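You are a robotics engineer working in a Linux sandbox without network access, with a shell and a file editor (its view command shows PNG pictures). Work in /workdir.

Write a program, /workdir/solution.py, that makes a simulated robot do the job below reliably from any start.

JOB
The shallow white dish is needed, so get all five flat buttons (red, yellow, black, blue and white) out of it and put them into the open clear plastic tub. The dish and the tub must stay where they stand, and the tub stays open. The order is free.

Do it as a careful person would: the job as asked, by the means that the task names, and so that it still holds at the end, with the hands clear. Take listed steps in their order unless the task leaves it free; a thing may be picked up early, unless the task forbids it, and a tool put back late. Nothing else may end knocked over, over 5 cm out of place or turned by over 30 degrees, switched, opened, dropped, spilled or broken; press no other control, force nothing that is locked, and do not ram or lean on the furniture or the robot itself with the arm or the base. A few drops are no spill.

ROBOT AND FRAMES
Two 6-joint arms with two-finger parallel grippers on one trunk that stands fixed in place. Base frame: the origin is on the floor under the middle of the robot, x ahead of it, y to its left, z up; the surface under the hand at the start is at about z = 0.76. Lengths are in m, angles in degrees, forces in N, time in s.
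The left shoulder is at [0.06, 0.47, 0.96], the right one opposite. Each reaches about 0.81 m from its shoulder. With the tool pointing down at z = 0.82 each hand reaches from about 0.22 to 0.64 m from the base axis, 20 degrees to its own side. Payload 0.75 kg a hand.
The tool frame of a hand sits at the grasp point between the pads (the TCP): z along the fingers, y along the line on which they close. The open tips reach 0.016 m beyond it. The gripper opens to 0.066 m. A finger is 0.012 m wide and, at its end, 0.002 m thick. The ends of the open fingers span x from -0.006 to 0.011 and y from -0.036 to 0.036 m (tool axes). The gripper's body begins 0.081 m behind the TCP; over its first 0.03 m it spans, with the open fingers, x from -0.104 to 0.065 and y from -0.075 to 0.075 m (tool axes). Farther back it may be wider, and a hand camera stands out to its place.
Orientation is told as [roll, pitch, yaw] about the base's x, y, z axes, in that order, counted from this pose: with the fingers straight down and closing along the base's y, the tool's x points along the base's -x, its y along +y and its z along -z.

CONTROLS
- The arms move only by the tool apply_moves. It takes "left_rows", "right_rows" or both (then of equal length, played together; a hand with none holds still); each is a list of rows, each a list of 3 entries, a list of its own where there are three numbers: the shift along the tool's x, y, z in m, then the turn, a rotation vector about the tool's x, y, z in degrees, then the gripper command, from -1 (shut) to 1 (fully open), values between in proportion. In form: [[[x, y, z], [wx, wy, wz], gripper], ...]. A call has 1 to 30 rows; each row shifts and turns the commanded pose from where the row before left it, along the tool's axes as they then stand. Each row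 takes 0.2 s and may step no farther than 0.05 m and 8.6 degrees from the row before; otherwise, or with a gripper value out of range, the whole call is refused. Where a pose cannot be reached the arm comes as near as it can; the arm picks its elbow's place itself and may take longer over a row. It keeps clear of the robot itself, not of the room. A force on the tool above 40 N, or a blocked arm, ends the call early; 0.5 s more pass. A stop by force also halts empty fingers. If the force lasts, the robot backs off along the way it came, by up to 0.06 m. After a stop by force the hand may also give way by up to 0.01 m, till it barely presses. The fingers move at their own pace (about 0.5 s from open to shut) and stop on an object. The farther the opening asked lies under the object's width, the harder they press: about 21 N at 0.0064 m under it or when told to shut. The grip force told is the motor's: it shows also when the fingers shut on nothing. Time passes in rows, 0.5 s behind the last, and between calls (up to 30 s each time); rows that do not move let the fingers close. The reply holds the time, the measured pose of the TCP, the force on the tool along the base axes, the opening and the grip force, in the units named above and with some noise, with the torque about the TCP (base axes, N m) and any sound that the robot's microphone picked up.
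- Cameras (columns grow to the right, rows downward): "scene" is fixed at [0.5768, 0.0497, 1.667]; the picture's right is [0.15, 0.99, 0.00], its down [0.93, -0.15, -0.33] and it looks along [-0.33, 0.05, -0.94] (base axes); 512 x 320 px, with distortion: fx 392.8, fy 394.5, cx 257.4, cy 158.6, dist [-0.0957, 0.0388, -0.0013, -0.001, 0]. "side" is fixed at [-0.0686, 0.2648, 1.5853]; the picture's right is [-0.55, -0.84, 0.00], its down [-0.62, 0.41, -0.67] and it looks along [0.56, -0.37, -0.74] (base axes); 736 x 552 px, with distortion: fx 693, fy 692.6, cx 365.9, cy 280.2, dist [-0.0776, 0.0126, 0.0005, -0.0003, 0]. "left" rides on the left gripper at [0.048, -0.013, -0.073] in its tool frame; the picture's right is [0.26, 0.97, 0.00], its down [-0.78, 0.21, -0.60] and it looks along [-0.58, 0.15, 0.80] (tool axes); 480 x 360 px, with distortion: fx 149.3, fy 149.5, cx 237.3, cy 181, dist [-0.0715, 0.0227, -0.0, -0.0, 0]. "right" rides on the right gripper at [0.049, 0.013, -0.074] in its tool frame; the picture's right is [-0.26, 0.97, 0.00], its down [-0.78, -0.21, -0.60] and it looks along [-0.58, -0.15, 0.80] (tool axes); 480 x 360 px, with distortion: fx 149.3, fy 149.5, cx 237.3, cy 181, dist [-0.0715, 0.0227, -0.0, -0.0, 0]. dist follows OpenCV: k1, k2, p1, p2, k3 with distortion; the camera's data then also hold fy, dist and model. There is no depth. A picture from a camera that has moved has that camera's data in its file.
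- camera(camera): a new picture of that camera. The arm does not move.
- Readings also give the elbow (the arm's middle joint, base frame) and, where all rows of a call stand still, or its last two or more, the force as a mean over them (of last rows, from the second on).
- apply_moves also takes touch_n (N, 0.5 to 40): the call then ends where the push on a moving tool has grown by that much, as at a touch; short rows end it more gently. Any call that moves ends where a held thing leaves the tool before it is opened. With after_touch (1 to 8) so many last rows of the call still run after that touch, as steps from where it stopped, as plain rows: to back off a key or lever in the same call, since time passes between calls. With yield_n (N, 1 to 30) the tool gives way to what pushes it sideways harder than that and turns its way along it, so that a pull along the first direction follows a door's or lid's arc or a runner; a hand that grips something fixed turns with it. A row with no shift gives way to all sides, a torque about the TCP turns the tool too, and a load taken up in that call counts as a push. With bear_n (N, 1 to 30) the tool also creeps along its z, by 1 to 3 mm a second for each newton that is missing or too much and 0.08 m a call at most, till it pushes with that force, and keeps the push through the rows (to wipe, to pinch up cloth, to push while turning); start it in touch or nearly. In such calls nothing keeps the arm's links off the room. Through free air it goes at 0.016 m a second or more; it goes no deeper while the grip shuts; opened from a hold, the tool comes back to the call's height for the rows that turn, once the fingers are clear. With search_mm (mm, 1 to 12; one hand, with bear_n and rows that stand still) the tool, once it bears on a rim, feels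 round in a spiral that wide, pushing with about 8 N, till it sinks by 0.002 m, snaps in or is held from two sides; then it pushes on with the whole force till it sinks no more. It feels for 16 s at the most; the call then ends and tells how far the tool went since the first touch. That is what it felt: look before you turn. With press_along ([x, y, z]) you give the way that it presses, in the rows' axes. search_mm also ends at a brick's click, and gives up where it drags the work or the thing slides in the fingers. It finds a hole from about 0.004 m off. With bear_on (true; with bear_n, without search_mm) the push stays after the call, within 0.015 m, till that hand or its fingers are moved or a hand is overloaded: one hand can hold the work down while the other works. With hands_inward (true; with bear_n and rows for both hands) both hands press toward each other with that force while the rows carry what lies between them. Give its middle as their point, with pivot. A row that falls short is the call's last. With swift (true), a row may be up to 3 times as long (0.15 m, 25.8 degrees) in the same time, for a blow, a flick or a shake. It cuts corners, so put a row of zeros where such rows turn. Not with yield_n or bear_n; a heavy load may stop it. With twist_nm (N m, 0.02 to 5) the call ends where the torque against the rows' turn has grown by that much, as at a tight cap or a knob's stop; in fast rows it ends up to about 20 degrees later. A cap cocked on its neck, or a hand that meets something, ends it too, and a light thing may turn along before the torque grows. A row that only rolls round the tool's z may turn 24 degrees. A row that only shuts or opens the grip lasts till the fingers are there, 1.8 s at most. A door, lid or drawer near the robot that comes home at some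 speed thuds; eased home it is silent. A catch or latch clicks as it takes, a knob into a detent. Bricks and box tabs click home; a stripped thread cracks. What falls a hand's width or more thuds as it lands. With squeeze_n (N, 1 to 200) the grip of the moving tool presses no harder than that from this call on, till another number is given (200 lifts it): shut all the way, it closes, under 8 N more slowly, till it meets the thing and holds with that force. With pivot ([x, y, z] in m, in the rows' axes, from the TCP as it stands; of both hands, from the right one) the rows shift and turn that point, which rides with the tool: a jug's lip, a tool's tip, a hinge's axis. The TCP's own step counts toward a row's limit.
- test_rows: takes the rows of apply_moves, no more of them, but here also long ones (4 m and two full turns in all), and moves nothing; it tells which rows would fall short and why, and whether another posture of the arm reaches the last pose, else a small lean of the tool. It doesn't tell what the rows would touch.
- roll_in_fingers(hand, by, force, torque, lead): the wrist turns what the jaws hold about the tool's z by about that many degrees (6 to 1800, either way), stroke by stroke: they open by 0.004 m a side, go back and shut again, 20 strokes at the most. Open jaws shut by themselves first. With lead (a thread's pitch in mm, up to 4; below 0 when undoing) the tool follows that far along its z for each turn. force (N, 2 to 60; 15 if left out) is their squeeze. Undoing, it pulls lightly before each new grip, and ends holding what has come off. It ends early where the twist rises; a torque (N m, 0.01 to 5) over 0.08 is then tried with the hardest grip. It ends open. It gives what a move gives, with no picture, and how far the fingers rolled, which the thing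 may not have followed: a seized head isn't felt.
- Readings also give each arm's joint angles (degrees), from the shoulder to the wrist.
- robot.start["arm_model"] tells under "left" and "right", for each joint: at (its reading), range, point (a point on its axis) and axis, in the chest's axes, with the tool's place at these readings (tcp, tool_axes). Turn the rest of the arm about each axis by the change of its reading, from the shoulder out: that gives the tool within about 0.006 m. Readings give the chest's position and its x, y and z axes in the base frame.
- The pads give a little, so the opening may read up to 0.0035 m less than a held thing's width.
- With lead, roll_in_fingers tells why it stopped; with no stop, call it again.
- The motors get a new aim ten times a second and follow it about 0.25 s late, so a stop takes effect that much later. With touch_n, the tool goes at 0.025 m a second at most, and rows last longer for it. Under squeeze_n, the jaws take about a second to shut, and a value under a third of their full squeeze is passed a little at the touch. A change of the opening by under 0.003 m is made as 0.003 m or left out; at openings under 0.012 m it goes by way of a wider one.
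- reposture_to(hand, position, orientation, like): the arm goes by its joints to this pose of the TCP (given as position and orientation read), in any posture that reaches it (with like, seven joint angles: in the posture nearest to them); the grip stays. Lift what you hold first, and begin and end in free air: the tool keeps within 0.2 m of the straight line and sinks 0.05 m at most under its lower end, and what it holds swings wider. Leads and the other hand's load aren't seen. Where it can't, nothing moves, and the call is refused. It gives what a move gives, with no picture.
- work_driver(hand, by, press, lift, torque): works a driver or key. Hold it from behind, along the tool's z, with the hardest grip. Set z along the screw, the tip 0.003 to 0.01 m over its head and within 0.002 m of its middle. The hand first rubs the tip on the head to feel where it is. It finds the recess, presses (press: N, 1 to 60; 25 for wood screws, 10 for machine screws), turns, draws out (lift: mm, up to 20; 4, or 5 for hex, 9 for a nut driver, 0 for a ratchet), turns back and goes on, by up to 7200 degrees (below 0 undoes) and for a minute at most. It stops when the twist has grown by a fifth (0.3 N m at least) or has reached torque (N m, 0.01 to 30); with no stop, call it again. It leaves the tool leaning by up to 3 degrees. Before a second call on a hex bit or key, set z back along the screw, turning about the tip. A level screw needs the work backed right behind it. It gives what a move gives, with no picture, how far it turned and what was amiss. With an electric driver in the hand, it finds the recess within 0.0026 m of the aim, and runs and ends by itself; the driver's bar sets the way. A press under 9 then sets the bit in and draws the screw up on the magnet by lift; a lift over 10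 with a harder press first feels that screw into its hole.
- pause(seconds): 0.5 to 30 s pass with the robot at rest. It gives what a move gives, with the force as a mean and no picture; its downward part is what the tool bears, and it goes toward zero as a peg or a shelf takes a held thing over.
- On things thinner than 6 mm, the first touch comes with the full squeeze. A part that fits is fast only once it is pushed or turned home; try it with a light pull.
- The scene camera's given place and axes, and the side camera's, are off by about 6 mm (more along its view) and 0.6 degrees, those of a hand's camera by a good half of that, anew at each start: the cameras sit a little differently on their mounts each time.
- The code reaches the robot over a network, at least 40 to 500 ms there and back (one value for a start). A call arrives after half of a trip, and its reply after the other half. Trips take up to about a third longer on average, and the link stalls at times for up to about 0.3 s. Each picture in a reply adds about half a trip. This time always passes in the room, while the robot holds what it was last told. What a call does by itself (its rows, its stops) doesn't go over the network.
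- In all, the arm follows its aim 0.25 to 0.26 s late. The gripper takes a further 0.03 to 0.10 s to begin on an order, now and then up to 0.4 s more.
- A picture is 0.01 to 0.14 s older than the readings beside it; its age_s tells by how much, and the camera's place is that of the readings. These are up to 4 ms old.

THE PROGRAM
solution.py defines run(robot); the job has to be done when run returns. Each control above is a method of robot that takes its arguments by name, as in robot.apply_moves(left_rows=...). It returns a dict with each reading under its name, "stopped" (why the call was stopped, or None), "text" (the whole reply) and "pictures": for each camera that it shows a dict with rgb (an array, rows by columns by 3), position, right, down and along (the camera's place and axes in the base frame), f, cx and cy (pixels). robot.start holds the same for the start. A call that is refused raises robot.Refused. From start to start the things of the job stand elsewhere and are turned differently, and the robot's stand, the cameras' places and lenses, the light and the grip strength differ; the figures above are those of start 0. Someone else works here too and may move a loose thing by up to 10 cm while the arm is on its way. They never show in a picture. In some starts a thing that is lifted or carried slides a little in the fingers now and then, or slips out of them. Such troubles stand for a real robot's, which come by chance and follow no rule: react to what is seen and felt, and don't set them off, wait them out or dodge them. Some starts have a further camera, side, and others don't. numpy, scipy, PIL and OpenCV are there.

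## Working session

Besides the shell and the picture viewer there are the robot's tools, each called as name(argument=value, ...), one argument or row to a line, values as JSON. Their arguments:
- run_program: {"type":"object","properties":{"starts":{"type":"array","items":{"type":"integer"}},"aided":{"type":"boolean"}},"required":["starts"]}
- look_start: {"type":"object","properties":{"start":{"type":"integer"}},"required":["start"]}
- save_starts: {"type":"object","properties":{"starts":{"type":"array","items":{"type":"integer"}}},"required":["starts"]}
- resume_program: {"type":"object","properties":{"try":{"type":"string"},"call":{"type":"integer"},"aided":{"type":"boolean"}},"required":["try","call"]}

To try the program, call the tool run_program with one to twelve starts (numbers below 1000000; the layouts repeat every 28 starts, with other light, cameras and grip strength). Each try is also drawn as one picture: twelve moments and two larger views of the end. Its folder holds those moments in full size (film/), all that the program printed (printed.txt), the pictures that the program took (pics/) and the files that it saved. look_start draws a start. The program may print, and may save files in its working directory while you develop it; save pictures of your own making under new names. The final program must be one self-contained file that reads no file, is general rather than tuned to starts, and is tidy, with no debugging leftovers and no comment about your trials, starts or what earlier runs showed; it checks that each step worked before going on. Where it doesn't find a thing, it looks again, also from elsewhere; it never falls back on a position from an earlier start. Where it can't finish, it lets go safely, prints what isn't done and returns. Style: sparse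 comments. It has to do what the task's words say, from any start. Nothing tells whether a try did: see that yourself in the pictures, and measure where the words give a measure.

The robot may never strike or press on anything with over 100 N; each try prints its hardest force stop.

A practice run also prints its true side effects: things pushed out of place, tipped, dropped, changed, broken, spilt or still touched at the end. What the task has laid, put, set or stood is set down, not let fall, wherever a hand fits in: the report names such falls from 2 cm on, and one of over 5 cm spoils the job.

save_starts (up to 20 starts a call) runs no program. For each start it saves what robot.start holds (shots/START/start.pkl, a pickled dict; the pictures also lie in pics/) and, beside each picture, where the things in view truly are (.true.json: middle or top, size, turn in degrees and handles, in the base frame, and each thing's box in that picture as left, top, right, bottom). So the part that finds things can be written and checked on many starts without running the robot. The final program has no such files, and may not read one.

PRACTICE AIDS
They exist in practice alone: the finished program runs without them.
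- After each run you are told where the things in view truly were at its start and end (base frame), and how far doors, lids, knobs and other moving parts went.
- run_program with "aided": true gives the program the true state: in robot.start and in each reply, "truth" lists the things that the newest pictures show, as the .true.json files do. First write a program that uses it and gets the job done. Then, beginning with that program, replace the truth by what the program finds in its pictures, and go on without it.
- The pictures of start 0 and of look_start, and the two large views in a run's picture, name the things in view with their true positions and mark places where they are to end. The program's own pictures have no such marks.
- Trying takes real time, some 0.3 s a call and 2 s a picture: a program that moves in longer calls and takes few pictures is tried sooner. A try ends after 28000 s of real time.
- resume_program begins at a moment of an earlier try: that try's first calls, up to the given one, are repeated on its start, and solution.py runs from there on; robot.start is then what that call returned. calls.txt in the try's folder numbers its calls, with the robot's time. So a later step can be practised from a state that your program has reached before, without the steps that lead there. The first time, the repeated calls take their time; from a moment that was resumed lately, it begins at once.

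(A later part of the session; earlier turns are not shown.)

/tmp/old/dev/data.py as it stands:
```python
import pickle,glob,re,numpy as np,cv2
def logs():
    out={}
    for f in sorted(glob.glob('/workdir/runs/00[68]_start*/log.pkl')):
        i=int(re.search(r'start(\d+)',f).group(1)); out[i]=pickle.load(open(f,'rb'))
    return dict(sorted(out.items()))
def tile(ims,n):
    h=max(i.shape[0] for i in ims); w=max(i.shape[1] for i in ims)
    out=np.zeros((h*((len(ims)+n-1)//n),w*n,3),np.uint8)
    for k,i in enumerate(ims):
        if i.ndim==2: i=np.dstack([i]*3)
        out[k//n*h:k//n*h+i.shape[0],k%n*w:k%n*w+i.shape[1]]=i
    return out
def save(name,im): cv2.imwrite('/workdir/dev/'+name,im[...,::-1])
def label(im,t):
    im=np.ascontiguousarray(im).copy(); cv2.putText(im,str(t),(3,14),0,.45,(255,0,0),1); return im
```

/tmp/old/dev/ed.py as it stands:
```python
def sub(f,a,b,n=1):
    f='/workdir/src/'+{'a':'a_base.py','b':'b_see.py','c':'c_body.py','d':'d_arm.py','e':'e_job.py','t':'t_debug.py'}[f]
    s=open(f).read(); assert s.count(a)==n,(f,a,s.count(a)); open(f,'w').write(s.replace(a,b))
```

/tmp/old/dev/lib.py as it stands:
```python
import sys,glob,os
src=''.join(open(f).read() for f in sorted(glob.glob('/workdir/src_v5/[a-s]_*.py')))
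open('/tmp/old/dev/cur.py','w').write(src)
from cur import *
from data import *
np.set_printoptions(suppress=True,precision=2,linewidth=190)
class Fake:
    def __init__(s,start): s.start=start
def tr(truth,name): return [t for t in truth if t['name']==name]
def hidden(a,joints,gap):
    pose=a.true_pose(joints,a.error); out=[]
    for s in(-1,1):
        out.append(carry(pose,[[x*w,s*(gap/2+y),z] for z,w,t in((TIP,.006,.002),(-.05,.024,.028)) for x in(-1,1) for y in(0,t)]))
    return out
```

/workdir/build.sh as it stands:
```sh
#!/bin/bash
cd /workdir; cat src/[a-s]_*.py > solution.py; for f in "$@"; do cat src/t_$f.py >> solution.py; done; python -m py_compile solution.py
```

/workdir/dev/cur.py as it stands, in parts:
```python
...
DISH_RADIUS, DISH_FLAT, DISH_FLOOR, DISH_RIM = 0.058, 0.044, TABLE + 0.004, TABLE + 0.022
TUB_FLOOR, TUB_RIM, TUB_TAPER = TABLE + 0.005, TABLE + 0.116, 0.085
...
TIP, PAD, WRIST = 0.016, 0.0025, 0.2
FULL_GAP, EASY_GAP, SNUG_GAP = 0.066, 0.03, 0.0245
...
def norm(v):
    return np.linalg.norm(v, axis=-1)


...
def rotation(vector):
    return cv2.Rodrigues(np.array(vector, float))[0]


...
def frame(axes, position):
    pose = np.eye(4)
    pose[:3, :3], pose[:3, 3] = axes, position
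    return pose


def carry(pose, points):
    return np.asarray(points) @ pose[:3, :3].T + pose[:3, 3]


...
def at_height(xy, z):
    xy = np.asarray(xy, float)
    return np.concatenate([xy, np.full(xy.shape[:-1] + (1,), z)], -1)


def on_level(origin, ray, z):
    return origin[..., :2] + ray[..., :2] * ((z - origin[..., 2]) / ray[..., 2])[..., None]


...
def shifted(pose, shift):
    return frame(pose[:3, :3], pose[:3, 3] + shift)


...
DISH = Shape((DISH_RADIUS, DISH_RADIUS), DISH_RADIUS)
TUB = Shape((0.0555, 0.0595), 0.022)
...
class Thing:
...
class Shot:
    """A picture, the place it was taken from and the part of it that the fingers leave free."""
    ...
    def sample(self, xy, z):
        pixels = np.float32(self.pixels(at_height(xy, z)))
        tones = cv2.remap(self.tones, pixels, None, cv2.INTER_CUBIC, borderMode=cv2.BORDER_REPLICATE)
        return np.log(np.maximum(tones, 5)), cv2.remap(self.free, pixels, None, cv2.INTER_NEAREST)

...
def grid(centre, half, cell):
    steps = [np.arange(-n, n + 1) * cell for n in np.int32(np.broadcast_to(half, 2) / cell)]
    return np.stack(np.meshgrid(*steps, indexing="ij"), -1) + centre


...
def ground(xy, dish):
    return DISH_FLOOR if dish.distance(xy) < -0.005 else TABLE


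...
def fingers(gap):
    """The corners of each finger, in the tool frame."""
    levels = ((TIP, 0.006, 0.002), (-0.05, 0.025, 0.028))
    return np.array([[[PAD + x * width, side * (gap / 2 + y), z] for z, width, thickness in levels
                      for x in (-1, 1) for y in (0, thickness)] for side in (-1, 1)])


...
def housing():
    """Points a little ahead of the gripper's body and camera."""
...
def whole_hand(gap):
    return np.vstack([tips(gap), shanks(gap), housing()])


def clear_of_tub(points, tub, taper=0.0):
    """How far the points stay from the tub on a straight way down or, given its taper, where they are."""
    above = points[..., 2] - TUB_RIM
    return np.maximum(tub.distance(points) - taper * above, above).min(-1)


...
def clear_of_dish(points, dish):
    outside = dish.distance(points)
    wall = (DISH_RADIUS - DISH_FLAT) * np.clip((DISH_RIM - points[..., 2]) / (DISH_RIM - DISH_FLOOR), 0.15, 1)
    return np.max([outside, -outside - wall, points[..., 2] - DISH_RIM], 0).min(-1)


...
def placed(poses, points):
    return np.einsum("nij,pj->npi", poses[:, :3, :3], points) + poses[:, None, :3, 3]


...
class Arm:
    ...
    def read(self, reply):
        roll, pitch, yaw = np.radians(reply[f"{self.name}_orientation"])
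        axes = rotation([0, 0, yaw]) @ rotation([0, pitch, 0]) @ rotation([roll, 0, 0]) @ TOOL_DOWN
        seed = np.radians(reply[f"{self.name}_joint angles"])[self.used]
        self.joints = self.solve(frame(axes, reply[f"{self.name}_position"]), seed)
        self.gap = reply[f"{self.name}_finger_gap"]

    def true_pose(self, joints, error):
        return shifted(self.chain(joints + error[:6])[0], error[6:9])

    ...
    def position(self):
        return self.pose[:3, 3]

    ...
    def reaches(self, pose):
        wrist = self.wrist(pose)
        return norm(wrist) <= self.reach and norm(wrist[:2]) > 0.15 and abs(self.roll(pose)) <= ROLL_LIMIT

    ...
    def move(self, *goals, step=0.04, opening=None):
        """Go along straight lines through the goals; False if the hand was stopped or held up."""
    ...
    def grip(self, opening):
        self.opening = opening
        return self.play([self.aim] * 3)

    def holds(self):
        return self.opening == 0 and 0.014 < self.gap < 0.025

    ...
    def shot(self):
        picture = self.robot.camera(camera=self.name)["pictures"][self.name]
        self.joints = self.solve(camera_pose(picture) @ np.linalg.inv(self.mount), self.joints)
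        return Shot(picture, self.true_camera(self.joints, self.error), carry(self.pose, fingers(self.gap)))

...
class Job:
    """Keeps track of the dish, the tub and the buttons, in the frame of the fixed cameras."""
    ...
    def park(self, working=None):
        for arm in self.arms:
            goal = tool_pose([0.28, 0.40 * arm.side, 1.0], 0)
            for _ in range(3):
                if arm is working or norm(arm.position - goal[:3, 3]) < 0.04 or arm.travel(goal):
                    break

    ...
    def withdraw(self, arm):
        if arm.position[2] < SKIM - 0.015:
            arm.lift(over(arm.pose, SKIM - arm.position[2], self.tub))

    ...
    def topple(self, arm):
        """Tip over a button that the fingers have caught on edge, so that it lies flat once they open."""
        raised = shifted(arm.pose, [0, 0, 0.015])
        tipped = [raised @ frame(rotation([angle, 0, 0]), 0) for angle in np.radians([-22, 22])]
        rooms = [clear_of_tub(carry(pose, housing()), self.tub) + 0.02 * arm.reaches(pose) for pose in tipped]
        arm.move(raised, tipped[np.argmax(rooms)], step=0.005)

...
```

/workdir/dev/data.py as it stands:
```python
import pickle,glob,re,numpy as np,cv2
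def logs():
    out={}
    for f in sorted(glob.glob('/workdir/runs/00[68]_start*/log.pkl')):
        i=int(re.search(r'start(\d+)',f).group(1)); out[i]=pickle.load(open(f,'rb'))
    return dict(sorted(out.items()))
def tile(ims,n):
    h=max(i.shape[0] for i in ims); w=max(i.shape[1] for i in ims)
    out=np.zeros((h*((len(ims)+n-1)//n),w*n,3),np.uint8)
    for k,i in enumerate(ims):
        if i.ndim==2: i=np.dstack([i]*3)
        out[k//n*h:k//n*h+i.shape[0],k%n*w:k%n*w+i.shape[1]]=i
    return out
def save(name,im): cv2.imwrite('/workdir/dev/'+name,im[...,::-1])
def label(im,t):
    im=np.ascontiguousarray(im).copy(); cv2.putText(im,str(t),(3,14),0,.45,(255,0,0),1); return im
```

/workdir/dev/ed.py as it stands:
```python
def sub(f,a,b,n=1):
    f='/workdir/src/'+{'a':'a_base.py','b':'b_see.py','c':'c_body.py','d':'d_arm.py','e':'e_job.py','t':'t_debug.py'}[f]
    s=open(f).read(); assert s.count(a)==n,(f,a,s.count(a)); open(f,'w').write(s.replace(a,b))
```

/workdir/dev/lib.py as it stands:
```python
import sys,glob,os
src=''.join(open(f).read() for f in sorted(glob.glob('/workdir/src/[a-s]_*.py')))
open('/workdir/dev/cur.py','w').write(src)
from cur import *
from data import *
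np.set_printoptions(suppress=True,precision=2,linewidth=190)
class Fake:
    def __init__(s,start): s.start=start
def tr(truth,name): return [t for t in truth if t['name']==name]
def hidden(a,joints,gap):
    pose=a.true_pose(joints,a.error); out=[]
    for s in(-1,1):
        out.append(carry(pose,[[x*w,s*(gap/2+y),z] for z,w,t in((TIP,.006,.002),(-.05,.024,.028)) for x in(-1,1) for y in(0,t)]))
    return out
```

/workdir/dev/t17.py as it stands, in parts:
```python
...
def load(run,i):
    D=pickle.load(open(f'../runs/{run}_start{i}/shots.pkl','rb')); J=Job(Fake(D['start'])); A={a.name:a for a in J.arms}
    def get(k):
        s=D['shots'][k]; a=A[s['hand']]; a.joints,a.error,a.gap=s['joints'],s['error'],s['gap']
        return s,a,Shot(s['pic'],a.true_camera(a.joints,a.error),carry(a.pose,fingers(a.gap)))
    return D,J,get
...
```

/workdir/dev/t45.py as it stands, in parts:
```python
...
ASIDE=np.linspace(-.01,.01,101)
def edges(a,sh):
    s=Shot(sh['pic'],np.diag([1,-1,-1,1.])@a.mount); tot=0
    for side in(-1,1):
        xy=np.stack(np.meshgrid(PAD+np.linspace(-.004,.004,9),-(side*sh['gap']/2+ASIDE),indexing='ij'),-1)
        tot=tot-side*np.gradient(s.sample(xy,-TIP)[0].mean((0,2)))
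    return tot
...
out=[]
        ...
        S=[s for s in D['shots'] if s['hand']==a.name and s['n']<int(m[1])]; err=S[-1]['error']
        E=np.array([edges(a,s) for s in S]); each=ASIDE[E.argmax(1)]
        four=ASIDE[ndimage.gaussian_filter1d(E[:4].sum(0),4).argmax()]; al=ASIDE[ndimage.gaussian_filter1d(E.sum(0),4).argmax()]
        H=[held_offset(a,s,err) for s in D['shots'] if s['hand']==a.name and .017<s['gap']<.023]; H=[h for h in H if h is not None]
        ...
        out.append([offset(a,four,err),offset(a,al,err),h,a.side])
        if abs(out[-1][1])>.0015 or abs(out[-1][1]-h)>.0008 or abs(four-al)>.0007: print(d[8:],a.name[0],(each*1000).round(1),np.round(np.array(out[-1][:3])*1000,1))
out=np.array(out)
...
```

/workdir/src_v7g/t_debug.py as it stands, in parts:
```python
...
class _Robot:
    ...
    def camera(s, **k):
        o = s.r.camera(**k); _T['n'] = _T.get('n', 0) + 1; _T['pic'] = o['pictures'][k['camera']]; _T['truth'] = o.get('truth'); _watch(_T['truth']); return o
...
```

```bash
cd /workdir/dev; python - <<'EOF'
s=open('t45.py').read()
s=s.replace("tot=0","tot=[]").replace("tot=tot-side*np.gradient(s.sample(xy,-TIP)[0].mean((0,2)))","tot.append(-side*np.gradient(s.sample(xy,-TIP)[0].mean((0,2))))")
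s=s.replace("each=ASIDE[E.argmax(1)]","each=ASIDE[E.argmax(2)].mean(1); width=np.diff(ASIDE[E.sum(0).argmax(1)])[0]; W.append(width)")
s=s.replace("four=ASIDE[ndimage.gaussian_filter1d(E[:4].sum(0),4).argmax()]; al=ASIDE[ndimage.gaussian_filter1d(E.sum(0),4).argmax()]","four=ASIDE[E[:4].sum(0).argmax(1)].mean(); al=ASIDE[E.sum(0).argmax(1)].mean()")
s=s.replace("out=[]\nfor d","out=[];W=[]\nfor d").replace("abs(out[-1][1])>.0015 or abs(out[-1][1]-h)>.0008 or abs(four-al)>.0007","abs(out[-1][1])>.002 or abs(out[-1][1]-h)>.0006 or abs(four-al)>.0004")
s+="print(np.percentile(W,[0,5,50,95,100])*1000)\n"
open('t46.py','w').write(s)
EOF
python t46.py 047 046 028 026 024 019 | tail -50
```

```text
019_start86 l [-6.1 -0.5 -0.5 -6.1 -0.3 -0.4 -0.5] [2.3 2.4 nan]
024_start86 l [-6.  -0.6 -0.5 -6.  -0.4 -0.4 -0.5] [2.6 2.6 nan]
026_start158 l [-2.1 -2.   1.  -5.9 -5.9 -1.9 -2. ] [-2.6 -2.6  nan]
026_start165 l [-4.8 -1.3  0.8 -4.8  1.1 -3.6  0.9] [-1.2  1.1  nan]
028_start184 l [-2.2  4.1  4.  -1.1  4.2  4.1  4. ] [2.1 2.1 2.1]
028_start190 l [-4.6 -3.   1.2 -0.8  1.2  1.1  1.8  2.7] [-3.8  0.3  0.4]
028_start193 l [-5.1 -5.5 -3.3 -5.7 -3.3 -3.3  3. ] [-2.6 -0.3  nan]
046_start9 l [1.4 1.5 1.7 1.4 1.7 1.5 1.5] [ 2.  2. nan]
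047_start9 l [ 1.4  1.4  1.6 -1.   1.7  1.5  1.5] [2.2 2.3 nan]
-1 52 [    0.05     0.06     0.16 -1000.  ] [0.82 0.8  0.83 0.  ] diff -0.10256007360183071 0.17409730434984025 0.1738609403155544
1 61 [   0.44    0.56    0.46 1000.  ] [1.3  1.09 1.02 0.  ] diff 0.059600328100042434 0.13614979721996864 1.0226961089379945
[-2.4  -1.    0.6   2.88  3.4 ]
```

```bash
cd /workdir/dev; sed -e 's/E\[:4\].sum(0)/np.median(E[:4],0)/; s/al=ASIDE\[E.sum(0)/al=ASIDE[np.median(E,0)/' t46.py > t47.py; python t47.py 047 046 028 026 024 019 | tail -20; grep -n "pixels(" ../src/*.py | cut -c1-170
```

```text
019_start86 l [-6.1 -0.5 -0.5 -6.1 -0.3 -0.4 -0.5] [2.3 2.3 nan]
024_start112 l [-3.9  1.3  1.4 -2.7  1.4  1.6  2.7  2.8] [-2.1  1.7  1.4]
024_start86 l [-6.  -0.6 -0.5 -6.  -0.4 -0.4 -0.5] [2.7 2.5 nan]
026_start158 l [-2.1 -2.   1.  -5.9 -5.9 -1.9 -2. ] [-2.6 -2.6  nan]
026_start165 l [-4.8 -1.3  0.8 -4.8  1.1 -3.6  0.9] [-4.6  0.9  nan]
028_start193 l [-5.1 -5.5 -3.3 -5.7 -3.3 -3.3  3. ] [-2.8 -0.3  nan]
046_start9 l [1.4 1.5 1.7 1.4 1.7 1.5 1.5] [2.1 2.  nan]
047_start115 l [-5.1 -0.4  0.  -4.8 -2.9 -0.2 -0.2] [-3.7  0.9  nan]
047_start9 l [ 1.4  1.4  1.6 -1.   1.7  1.5  1.5] [2.2 2.3 nan]
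-1 52 [    0.06     0.07     0.16 -1000.  ] [0.82 0.81 0.83 0.  ] diff -0.09477501413803904 0.17916263567727703 0.18520546086694994
1 61 [   0.25    0.51    0.46 1000.  ] [1.44 1.09 1.02 0.  ] diff 0.04161012972734559 0.11065107509655853 0.8415742710140655
[-2.4  -1.    0.6   2.88  3.4 ]
../src/b_see.py:61:            cv2.fillConvexPoly(self.free, cv2.convexHull(self.pixels(corners).round().astype(np.int32)), 0)
../src/b_see.py:63:    def pixels(self, points, pose=None):
../src/b_see.py:75:        (a, b), (c, d) = self.pixels(point + 0.001 * np.eye(3)[:2]) - self.pixels(point)
../src/b_see.py:79:        pixels = np.float32(self.pixels(at_height(xy, z)))
```

```bash
cd /workdir/dev; cat > t48.py <<'EOF'
from lib import *
import re
ASIDE=np.linspace(-.01,.01,101)
def prof(a,sh):
    s=Shot(sh['pic'],np.diag([1,-1,-1,1.])@a.mount); tot=[]
    for side in(-1,1):
        xy=np.stack(np.meshgrid(PAD+np.linspace(-.004,.004,9),-side*(sh['gap']/2+ASIDE),indexing='ij'),-1)
        tot.append(s.sample(xy,-TIP)[0].mean((0,2)))
    return tot
if not os.path.exists('t48.pkl'):
    out=[]
    for d in sorted(sum((glob.glob(f'../runs/{r}_start*') for r in '047 046 028 026 024 019 015'.split()),[])):
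        if not os.path.exists(d+'/shots.pkl'): continue
        D=pickle.load(open(d+'/shots.pkl','rb')); J=Job(Fake(D['start']))
        for a in J.arms:
            S=[s for s in D['shots'] if s['hand']==a.name and s['gap']>.025]
            if len(S)>10: out.append((d[8:]+a.name[0],np.array([prof(a,s) for s in S])))
    pickle.dump(out,open('t48.pkl','wb'))
out=pickle.load(open('t48.pkl','rb'))
g=lambda P:-np.gradient(P,axis=-1)
mid=lambda E:np.diff(ASIDE[E.argmax(-1)])[0]/2
M={'sum':lambda P:g(P).sum(0),'med':lambda P:np.median(g(P),0),'p30':lambda P:np.percentile(g(P),30,0),'p20':lambda P:np.percentile(g(P),20,0),'min':lambda P:g(P).min(0),'max':lambda P:g(P.max(0)),'p75':lambda P:g(np.percentile(P,75,0)),'sqrt':lambda P:np.sqrt(np.maximum(g(P),0)).sum(0),'log':lambda P:np.log(np.maximum(g(P),0)+.002).sum(0)}
print(len(out))
for k,f in M.items():
    print(k,[ (n,int((np.abs(e)>.0006).sum()),round(np.abs(e).max()*1000,1)) for n in (1,4,5,6,7,10) for e in [np.array([mid(f(P[:n]))-mid(M['med'](P)) for _,P in out])]])
EOF
python t48.py
```

```text
127
sum [(1, 67, np.float64(6.6)), (4, 3, np.float64(4.3)), (5, 1, np.float64(2.2)), (6, 0, np.float64(0.3)), (7, 0, np.float64(0.3)), (10, 0, np.float64(0.2))]
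med [(1, 67, np.float64(6.6)), (4, 3, np.float64(5.8)), (5, 10, np.float64(6.2)), (6, 0, np.float64(0.3)), (7, 0, np.float64(0.3)), (10, 0, np.float64(0.3))]
p30 [(1, 67, np.float64(6.6)), (4, 58, np.float64(6.9)), (5, 32, np.float64(6.5)), (6, 14, np.float64(6.3)), (7, 12, np.float64(6.5)), (10, 3, np.float64(5.3))]
p20 [(1, 67, np.float64(6.6)), (4, 57, np.float64(6.9)), (5, 53, np.float64(6.6)), (6, 49, np.float64(6.5)), (7, 26, np.float64(6.4)), (10, 18, np.float64(6.7))]
min [(1, 67, np.float64(6.6)), (4, 56, np.float64(5.8)), (5, 47, np.float64(5.5)), (6, 56, np.float64(5.5)), (7, 56, np.float64(6.7)), (10, 62, np.float64(6.3))]
max [(1, 67, np.float64(6.6)), (4, 2, np.float64(4.2)), (5, 2, np.float64(4.2)), (6, 2, np.float64(4.2)), (7, 2, np.float64(4.2)), (10, 1, np.float64(4.2))]
p75 [(1, 67, np.float64(6.6)), (4, 3, np.float64(4.1)), (5, 0, np.float64(0.4)), (6, 2, np.float64(2.4)), (7, 0, np.float64(0.3)), (10, 0, np.float64(0.3))]
sqrt [(1, 67, np.float64(6.6)), (4, 3, np.float64(5.8)), (5, 0, np.float64(0.3)), (6, 0, np.float64(0.3)), (7, 0, np.float64(0.2)), (10, 0, np.float64(0.2))]
log [(1, 67, np.float64(6.6)), (4, 12, np.float64(5.8)), (5, 6, np.float64(6.3)), (6, 0, np.float64(0.4)), (7, 0, np.float64(0.3)), (10, 0, np.float64(0.2))]
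```

```bash
cd /workdir/dev; cat >> t48.py <<'EOF'
print()
M2={'abs':lambda P:np.abs(g(P)).sum(0),'absqrt':lambda P:np.sqrt(np.abs(g(P))).sum(0)}
for k,f in M2.items():
    print(k,[ (n,int((np.abs(e)>.0006).sum()),round(np.abs(e).max()*1000,1)) for n in (1,4,5,6,7,10) for e in [np.array([mid(f(P[:n]))-mid(M['med'](P)) for _,P in out])]])
c=[]
for name,P in out:
    E=np.sqrt(np.maximum(g(P[:6]),0)).sum(0); i=E.argmax(1)
    r=[np.max(np.where(np.abs(np.arange(101)-i[s])>10,E[s],0))/E[s].max() for s in(0,1)]
    c.append((max(r),name,g(P[:6]).mean(0).max(1).round(3),(ASIDE[i]*1000).round(1)))
for x in sorted(c,key=lambda x:-x[0])[:6]: print(x)
print(np.percentile([np.abs(x[3]).max() for x in c],[50,90,100]))
EOF
python t48.py | tail -10
```

```text
abs [(1, 39, np.float64(6.4)), (4, 0, np.float64(0.4)), (5, 0, np.float64(0.3)), (6, 0, np.float64(0.3)), (7, 0, np.float64(0.3)), (10, 0, np.float64(0.2))]
absqrt [(1, 39, np.float64(6.4)), (4, 0, np.float64(0.4)), (5, 0, np.float64(0.3)), (6, 0, np.float64(0.3)), (7, 0, np.float64(0.3)), (10, 0, np.float64(0.3))]
(np.float32(0.7719497), '028_start193l', array([0.08, 0.04], dtype=float32), array([ 2.6, -4. ]))
(np.float32(0.7120059), '015_start31l', array([0.08, 0.04], dtype=float32), array([ 0.8, -1.6]))
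(np.float32(0.67902696), '026_start156l', array([0.12, 0.06], dtype=float32), array([ 3.4, -3.4]))
(np.float32(0.6611986), '024_start112l', array([0.09, 0.05], dtype=float32), array([-1. ,  1.6]))
(np.float32(0.65647215), '026_start165l', array([0.08, 0.04], dtype=float32), array([-0.4,  1.2]))
(np.float32(0.6555456), '026_start158r', array([0.08, 0.03], dtype=float32), array([-0.6,  2.4]))
[2.2 4.8 6.8]
```

```bash
cd /workdir/dev; cat > f2.py <<'EOF'
from ed import sub
sub('b','''    def sample(self, xy, z):
        pixels = np.float32(self.pixels(at_height(xy, z)))''','''    def sample(self, xy, z, pose=None):
        pixels = np.float32(self.pixels(at_height(xy, z), pose))''')
sub('c','((0.027, 0), (EASY_GAP, 0), (0.034, 0), *lopsided)','((EASY_GAP, 0), (WIDE_GAP, 0), *lopsided)')
sub('c','((0.034, -0.002), (0.034, 0.002))','((WIDE_GAP, -0.002), (WIDE_GAP, 0.002))')
sub('a','FULL_GAP, EASY_GAP, SNUG_GAP = 0.066, 0.03, 0.0245','FULL_GAP, WIDE_GAP, EASY_GAP, SNUG_GAP = 0.066, 0.034, 0.03, 0.0245')
sub('d','''        self.matches, self.touches, self.anchor = [], [], None
''','''        self.matches, self.touches, self.anchor = [], [], None
        self.strip, self.edges = grid(np.array([PAD, 0]), (0.004, 0.012), 0.0002), 0
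''')
sub('d','''    def true_camera(self, joints, error):
        return self.true_pose(joints, error) @ frame(rotation(error[12:]) @ self.mount[:3, :3],
                                                     self.mount[:3, 3] + error[9:12])
''','''    def true_mount(self, error):
        return frame(rotation(error[12:]) @ self.mount[:3, :3], self.mount[:3, 3] + error[9:12])

    def true_camera(self, joints, error):
        return self.true_pose(joints, error) @ self.true_mount(error)
''')
sub('d','''        return Shot(picture, self.true_camera(self.joints, self.error), carry(self.pose, fingers(self.gap)))
''','''        shot = Shot(picture, self.true_camera(self.joints, self.error), carry(self.pose, fingers(self.gap)))
        if self.opening:
            # Summed over pictures, the fingertips' inner edges stand out from the changing background.
            tones = [shot.sample(self.strip + [0, side * self.gap / 2], TIP, self.mount)[0] for side in (-1, 1)]
            self.edges += norm(np.gradient(np.mean(tones, 1), axis=1))
        return shot
''')
sub('d','''        """Find the errors under which repeated sightings agree and touches lie on the ground."""
        pinned = self.error * np.isin(np.arange(15), (6, 7))
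''','''        """Find the errors under which sightings agree, touches lie on the ground and the fingers are centred."""
        pinned = self.error * np.isin(np.arange(15), (6, 7))
        between_tips = carry(np.linalg.inv(self.mount), [PAD, self.strip[0, self.edges.argmax(1), 1].mean(), TIP])
''')
sub('d','''            seen = np.r_[np.ravel(apart), above]
            return np.r_[np.sign(seen) * np.sqrt(4 * np.log1p(seen ** 2 / 4)), weighed]
''','''            seen, mount = np.r_[np.ravel(apart), above], self.true_mount(error)
            aside = on_level(mount[:3, 3], mount[:3, :3] @ between_tips, TIP)[1] / 0.0002
            return np.r_[np.sign(seen) * np.sqrt(4 * np.log1p(seen ** 2 / 4)), aside, weighed]
''')
sub('e','''        """Tip over a button that the fingers have caught on edge, so that it lies flat once they open."""
        raised = shifted(arm.pose, [0, 0, 0.015])
        tipped = [raised @ frame(rotation([angle, 0, 0]), 0) for angle in np.radians([-22, 22])]
        rooms = [clear_of_tub(carry(pose, housing()), self.tub) + 0.02 * arm.reaches(pose) for pose in tipped]
        arm.move(raised, tipped[np.argmax(rooms)], step=0.005)
''','''        """Push over a button that stands on edge between the open fingers, toward the side with more room."""
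        raised = shifted(arm.pose, [0, 0, 0.014])
        ends = np.array([shifted(raised, side * (arm.opening / 2 + 0.004) * raised[:3, 1]) for side in (-1, 1)])
        hands = placed(ends, whole_hand(arm.opening))
        room = np.minimum(clear_of_tub(hands, self.tub), clear_of_dish(hands, self.dish))
        arm.move(raised, ends[room.argmax()], step=0.005)
''')
sub('e','''        if arm.holds():
            self.withdraw(arm)
        elif 0.001 < arm.gap < 0.006:
            self.topple(arm)
        if not arm.holds():
            arm.grip(opening)
            self.withdraw(arm)
''','''        on_edge = 0.001 < arm.gap < 0.006
        if arm.holds():
            self.withdraw(arm)
        if not arm.holds():
            arm.grip(opening)
            if on_edge:
                self.topple(arm)
            self.withdraw(arm)
''')
EOF
python f2.py; cd ..; cat > src/t_top.py <<'EOF'


def run(robot):
    job = Job(robot)
    arm = job.arms[1]
    print(arm.position, arm.gap)
    job.dish = Thing(DISH, arm.position[:2] + [0.0135, -0.019], DISH_RIM)
    job.tub = Thing(TUB, np.array([0.442, -0.102]), TUB_RIM, np.radians(-52))
    arm.opening = 0
    arm.grip(0.03)
    job.topple(arm)
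    print(arm.position)
    job.withdraw(arm)
    job.park()
    print([(np.round(t["centre"], 3).tolist(), t["tilt"]) for t in robot.camera(camera="scene")["truth"] if "button" in t["name"]])
EOF
./build.sh top; sed -n 29,33p runs/047_start9/calls.txt; sed -n 25,32p runs/019_start86/calls.txt; grep -n 'grip l' runs/019_start86/log.txt | head -2
```

```text
29 50.2 s apply_moves
30 51.2 s apply_moves
31 52.8 s apply_moves
32 55.2 s apply_moves
33 56.8 s apply_moves
25 39.1 s apply_moves
26 39.9 s apply_moves
27 40.7 s apply_moves
28 41.5 s apply_moves
29 42.9 s apply_moves
30 44.8 s apply_moves
31 46.6 s apply_moves
32 49.6 s apply_moves
45:[43 c29] grip l gap 2.5 at [383.5, 126.9, 778.1] 27.2 F [-3.1, 3.8, 4.0] 
46:[45 c30] grip l gap 27.4 at [383.0, 127.2, 778.0] 0.0 F [-4.7, 4.1, 0.0] 
```

```bash
cd /workdir; sed -i 's/^    arm.opening = 0$/    arm.opening = 0\n    arm.aim = arm.solve(shifted(arm.pose, [0, 0, -0.009]), arm.joints) + arm.resting(arm.joints) - arm.joints/' src/t_top.py; ./build.sh top
```

```text
(no output)
```

resume_program(
  try="047_start9",
  call=31,
  aided=true,
)

```text
start 9: the program crashed; ended at 53 s after 0 calls; force stops 0; side effects: button dish is still touched; button is still touched; picture: runs/048_start9/film.png
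truly, at the start (base frame, m): button middle [0.43, 0.027, 0.766], turned -90.0 degrees; plastic tub middle [0.442, -0.102, 0.818], turned -52.0 degrees; button middle [0.408, 0.043, 0.766], turned -90.0 degrees; button middle [0.452, 0.043, 0.766], turned -90.0 degrees; button middle [0.416, 0.069, 0.766], turned -90.0 degrees; button middle [0.444, 0.069, 0.766], turned -90.0 degrees; button dish middle [0.43, 0.05, 0.772], turned -90.0 degrees
truly, at the end (base frame, m): button middle [0.439, 0.017, 0.766], turned -90.0 degrees; plastic tub middle [0.442, -0.102, 0.818], turned -52.0 degrees; button middle [0.416, 0.033, 0.766], turned -89.0 degrees; button middle [0.46, 0.033, 0.766], turned -89.0 degrees; button middle [0.416, 0.07, 0.777], turned -142.0 degrees; button middle [0.452, 0.059, 0.766], turned -89.0 degrees; button dish middle [0.439, 0.039, 0.772], turned -89.0 degrees; pair of shorts middle [0.667, -0.046, 0.766], its own corners [[0.589, 0.087, 0.761], [0.575, 0.091, 0.761], [0.605, -0.271, 0.762], [0.555, -0.148, 0.762]], 56% lying open; sewing thread middle [0.585, -0.268, 0.76]; wrist strap middle [0.576, -0.43, 0.762]; charging cable plug middle [0.625, -0.448, 0.763], turned -54.0 degrees
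Traceback (most recent call last):
  File "solution.py", line 1106, in run
    job = Job(robot)
  File "solution.py", line 719, in __init__
    self.arms += [Arm(robot, name, self.arms) for name in ("right", "left")]
                  ~~~^^^^^^^^^^^^^^^^^^^^^^^^
  File "solution.py", line 484, in __init__
    self.mount = np.linalg.inv(self.chain(self.joints)[0]) @ camera_pose(start["pictures"][name])
                                                                         ~~~~~~~~~~~~~~~~~^^^^^^
KeyError: 'right'
```

```bash
cd /workdir; sed -i 's/^    job = Job(robot)$/    robot.start["pictures"] = {n: robot.camera(camera=n)["pictures"][n] for n in ("left", "right")}\n    job = Job(robot)/; s/\[0.0135, -0.019\]/[0.023, -0.031]/' src/t_top.py; ./build.sh top
```

```text
(no output)
```

resume_program(
  try="047_start9",
  call=31,
  aided=true,
)

```text
start 9: the program ran to its end; ended at 64 s after 7 calls; force stops 0; side effects: none; picture: runs/049_start9/film.png
truly, at the start (base frame, m): button middle [0.43, 0.027, 0.766], turned -90.0 degrees; plastic tub middle [0.442, -0.102, 0.818], turned -52.0 degrees; button middle [0.408, 0.043, 0.766], turned -90.0 degrees; button middle [0.452, 0.043, 0.766], turned -90.0 degrees; button middle [0.416, 0.069, 0.766], turned -90.0 degrees; button middle [0.444, 0.069, 0.766], turned -90.0 degrees; button dish middle [0.43, 0.05, 0.772], turned -90.0 degrees
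truly, at the end (base frame, m): button middle [0.429, 0.029, 0.766], turned -90.0 degrees; plastic tub middle [0.442, -0.102, 0.818], turned -52.0 degrees; button middle [0.406, 0.045, 0.766], turned -90.0 degrees; button middle [0.451, 0.045, 0.766], turned -89.0 degrees; button middle [0.413, 0.073, 0.766], turned 165.0 degrees; button middle [0.442, 0.071, 0.766], turned -89.0 degrees; wrist strap middle [0.576, -0.43, 0.762]; sewing thread middle [0.585, -0.268, 0.76]; charging cable plug middle [0.625, -0.448, 0.763], turned -54.0 degrees; button dish middle [0.428, 0.053, 0.772], turned -90.0 degrees
[0.41899959 0.07300046 0.77890001] 0.0027
[0.42669935 0.06050061 0.78949991]
[([0.429, 0.029, 0.766], 0), ([0.406, 0.045, 0.766], 0), ([0.451, 0.045, 0.766], 0), ([0.413, 0.073, 0.766], 180), ([0.442, 0.071, 0.766], 0), ([0.428, 0.053, 0.772], 0)]
```

resume_program(
  try="019_start86",
  call=29,
  aided=true,
)

```text
start 86: the program ran to its end; ended at 52 s after 7 calls; force stops 0; side effects: none; picture: runs/050_start86/film.png
truly, at the start (base frame, m): button middle [0.38, 0.077, 0.766], turned -90.0 degrees; plastic tub middle [0.368, -0.209, 0.818], turned 32.0 degrees; button middle [0.358, 0.093, 0.766], turned -90.0 degrees; button middle [0.402, 0.093, 0.766], turned -90.0 degrees; button middle [0.366, 0.119, 0.766], turned -90.0 degrees; button middle [0.394, 0.119, 0.766], turned -90.0 degrees; button dish middle [0.38, 0.1, 0.772], turned -90.0 degrees; sewing thread middle [0.535, -0.218, 0.76]
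truly, at the end (base frame, m): button middle [0.378, 0.079, 0.766], turned -91.0 degrees; plastic tub middle [0.368, -0.209, 0.818], turned 32.0 degrees; button middle [0.356, 0.095, 0.766], turned -91.0 degrees; button middle [0.4, 0.095, 0.766], turned -91.0 degrees; button middle [0.369, 0.115, 0.766], turned 165.0 degrees; button middle [0.392, 0.121, 0.766], turned -91.0 degrees; wrist strap middle [0.526, -0.38, 0.762]; charging cable plug middle [0.575, -0.398, 0.763], turned -54.0 degrees; button dish middle [0.378, 0.102, 0.772], turned -91.0 degrees; sewing thread middle [0.535, -0.218, 0.76]; power bank middle [0.611, -0.465, 0.772], turned -101.0 degrees
[0.36719965 0.1237999  0.77970038] 0.0025
[0.37690013 0.11170009 0.79390038]
[([0.378, 0.079, 0.766], 0), ([0.356, 0.095, 0.766], 0), ([0.4, 0.095, 0.766], 0), ([0.369, 0.115, 0.766], 180), ([0.392, 0.121, 0.766], 0), ([0.378, 0.102, 0.772], 0)]
```

```bash
cd /workdir; rm src/t_top.py; grep -B14 -A3 'dismiss ==== white' runs/047_start182/log.txt | grep -vE 'calibrate l|check_tub' | cut -c1-150; grep -B3 -A3 'FAIL' runs/047_start16/log.txt | tail -32 | grep -vE 'calibrate r' | cut -c1-170
```

```text
[182 c95] survey True dish [432.2, 151.9] tub [427.7, 1.2] 0.76 cpu 21 wall 278
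[188 c98] move l to [432.2, 151.9, 927.0] yaw -41 lean 0 err [1.3, 1.1, -5.9] rot [0.9, 0.7, 0.1] gap 30.4 F [-14.7, 13.7, -4.1]  
[188 c99] shot 20
[188 c99] look white[444.7, 172.1]0.62 yellow[432.0, 130.6]0.98 black[453.7, 146.8]0.99 red[409.7, 146.6]0.99
[188 c100] shot 21
[191 c101] move l to [427.7, 1.2, 927.0] yaw -52 lean 14 err [-1.8, 0.4, 1.0] rot [0.1, 0.0, 0.1] gap 30.4 F [-14.9, 20.7, -2.9]  
[191 c102] shot 22
[191 c102] look 
[191 c103] shot 23
[191 c103] search ==== lying [('black', [453.7, 146.8]), ('yellow', [432.0, 130.6]), ('red', [409.7, 146.6]), ('white', [444.7, 172.1])] done ['blue']
[199 c104] move l to [445.3, 174.5, 927.0] yaw 75 lean 0 err [0.8, -2.3, -1.9] rot [-0.0, 0.1, 0.0] gap 34.6 F [17.0, -13.1, -2.2]  
[199 c105] shot 24
[199 c105] look red[409.6, 146.5]0.92 yellow[432.3, 131.0]0.96 black[453.1, 147.0]1.00
[199 c105] dismiss ==== white
[199 c105] pick ==== left ('white',) -> False tub [426.5, 2.4] 0.77 0.997 done ['blue'] lying ['black', 'red', 'yellow'] holds False
[204 c106] move l to [280.0, 400.0, 1000.0] yaw 0 lean 0 err [-1.4, -0.5, -0.3] rot [-0.2, -0.5, 0.1] gap 34.6 F [11.3, -5.5, 2.6]  
[204 c107] survey True dish [432.2, 151.9] tub [427.7, 1.2] 0.76 cpu 26 wall 313
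--
[243 c130] ==== TRUE button dish [434.0, 146.0, 772.0] -90.0 0
[243 c130] shot 30
[247 c131] move l to [432.4, 16.6, 802.1] yaw 73 lean 1 err [0.9, 0.3, 0.9] rot [0.2, 0.1, -0.1] gap 20.5 F [-20.5, 24.7, 1.2]  
[248 c132] grip l gap 30.4 at [433.4, 16.7, 803.0] 0.0 F [-14.2, 16.9, 3.3] 
[251 c133] move l to [433.4, 16.7, 927.0] yaw 73 lean 1 err [-0.6, 1.2, -7.8] rot [-7.2, -6.1, 0.0] gap 30.4 F [19.1, -24.1, 2.3]  
[251 c134] shot 31
[251 c134] look 
[251 c134] deliver ==== left () -> None tub [427.1, 1.5] 0.71 0.998 done ['black', 'blue'] lying ['red', 'white', 'yellow'] holds False
[255 c135] move l to [280.0, 400.0, 1000.0] yaw 0 lean 0 err [-1.3, -1.4, 0.2] rot [-0.2, -0.4, -0.1] gap 30.4 F [11.4, -6.1, 2.2]  
[255 c136] survey True dish [434.1, 151.2] tub [427.8, 1.0] 0.79 cpu 36 wall 399
[261 c137] move l to [449.7, 174.5, 927.0] yaw 53 lean 0 err [0.5, 2.9, 0.4] rot [0.1, 0.2, -0.1] gap 33.5 F [-14.8, 11.2, -2.8]  
[261 c138] shot 32
[261 c138] look red[410.7, 145.6]0.95 yellow[433.4, 130.0]0.98
[261 c138] dismiss ==== white
[261 c138] pick ==== left ('white',) -> False tub [427.8, 1.0] 0.79 0.983 done ['black', 'blue'] lying ['red', 'yellow'] holds False
[264 c139] move l to [280.0, 400.0, 1000.0] yaw 0 lean 0 err [0.4, -0.2, 0.6] rot [-0.4, -0.4, 0.4] gap 33.5 F [11.3, -4.6, 1.7]  
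[264 c140] survey True dish [434.1, 151.2] tub [427.9, 1.0] 0.8 cpu 39 wall 413
[497 c301] play 1 z [267.2, 47.0, 776.0]
[497 c301] touch_down ==== True lean 0 gap 25 at [0.1, -0.3, 0.0] F [9.2, 22.9, 7.4]
[498 c302] grip r gap 20.5 at [265.9, 47.4, 775.7] 21.9 F [5.3, 15.4, 6.8] 
[500 c303] move r to [265.9, 47.4, 825.0] yaw 68 lean 0 err [-1.4, -3.9, -10.2] rot [-1.3, 0.5, 0.1] gap 20.5 F [-1.9, -4.6, -7.5] ==== FAIL 
[500 c303] pick ==== right ('yellow',) -> True tub [360.7, -111.9] 0.79 0.964 done ['black', 'blue', 'red', 'white'] lying [] holds True
[504 c304] move r to [376.7, -111.3, 927.0] yaw 2 lean 0 err [-61.0, 81.7, -7.4] rot [-1.0, 1.1, 34.6] gap 0.0 F [3.8, 6.7, 1.9] ==== FAIL stopped in row 9 (right hand): 
[504 c304] deliver ==== right () -> None tub [360.7, -111.9] 0.79 0.964 done ['black', 'blue', 'red', 'white'] lying [] holds False
[507 c305] move r to [280.0, -400.0, 1000.0] yaw 0 lean 0 err [-3.5, 1.0, -7.3] rot [1.0, 0.8, 0.0] gap 0.0 F [11.3, 4.8, 1.9]  
[507 c306] survey True dish [380.0, 86.3] tub [360.7, -111.9] 0.8 cpu 77 wall 761
--
[521 c314] shot 56
[521 c314] look yellow[291.7, -6.8]0.94
[523 c315] move r to [289.9, -2.4, 789.4] yaw 112 lean 15 err [-1.5, -2.6, -8.7] rot [-0.6, 0.5, -0.2] gap 34.0 F [10.6, 28.5, -5.5] ==== FAIL 
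[524 c316] move r to [288.4, -5.0, 825.0] yaw 112 lean 15 err [-1.5, -4.7, -12.3] rot [-1.2, 0.5, -0.0] gap 34.0 F [-1.4, -4.6, -8.1] ==== FAIL 
[524 c316] pick ==== right ('yellow',) -> False tub [360.7, -111.9] 0.80 0.965 done ['black', 'blue', 'red', 'white'] lying ['yellow'] holds False
[529 c317] move r to [280.0, -400.0, 1000.0] yaw 0 lean 0 err [-2.8, 0.7, -6.8] rot [0.8, 0.7, 0.0] gap 34.0 F [11.4, 5.3, 2.7]  
[529 c318] survey True dish [380.0, 86.3] tub [360.7, -111.9] 0.78 cpu 81 wall 794
--
[552 c334] play 1 z [295.8, -1.8, 776.2]
[552 c334] touch_down ==== True lean 15 gap 24 at [1.3, 0.5, -0.1] F [4.3, 7.8, 9.9]
[554 c335] grip r gap 20.4 at [293.8, -1.1, 775.9] 22.1 F [-1.2, -2.4, 7.5] 
[556 c336] move r to [293.7, -0.9, 825.0] yaw 67 lean 15 err [-0.6, -3.2, -8.6] rot [-1.0, 0.2, 0.0] gap 20.4 F [-1.6, -5.7, -7.8] ==== FAIL 
[556 c336] pick ==== right ('yellow',) -> True tub [360.7, -111.9] 0.78 0.964 done ['black', 'blue', 'red', 'white'] lying [] holds True
[560 c337] move r to [376.7, -111.4, 927.0] yaw 2 lean 0 err [-0.7, -1.9, -3.6] rot [0.0, 0.7, -0.2] gap 20.4 F [14.4, 17.2, 1.8]  
```

```bash
cd /workdir; ./build.sh debug; cp -r src src_v7
```

```text
(no output)
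```

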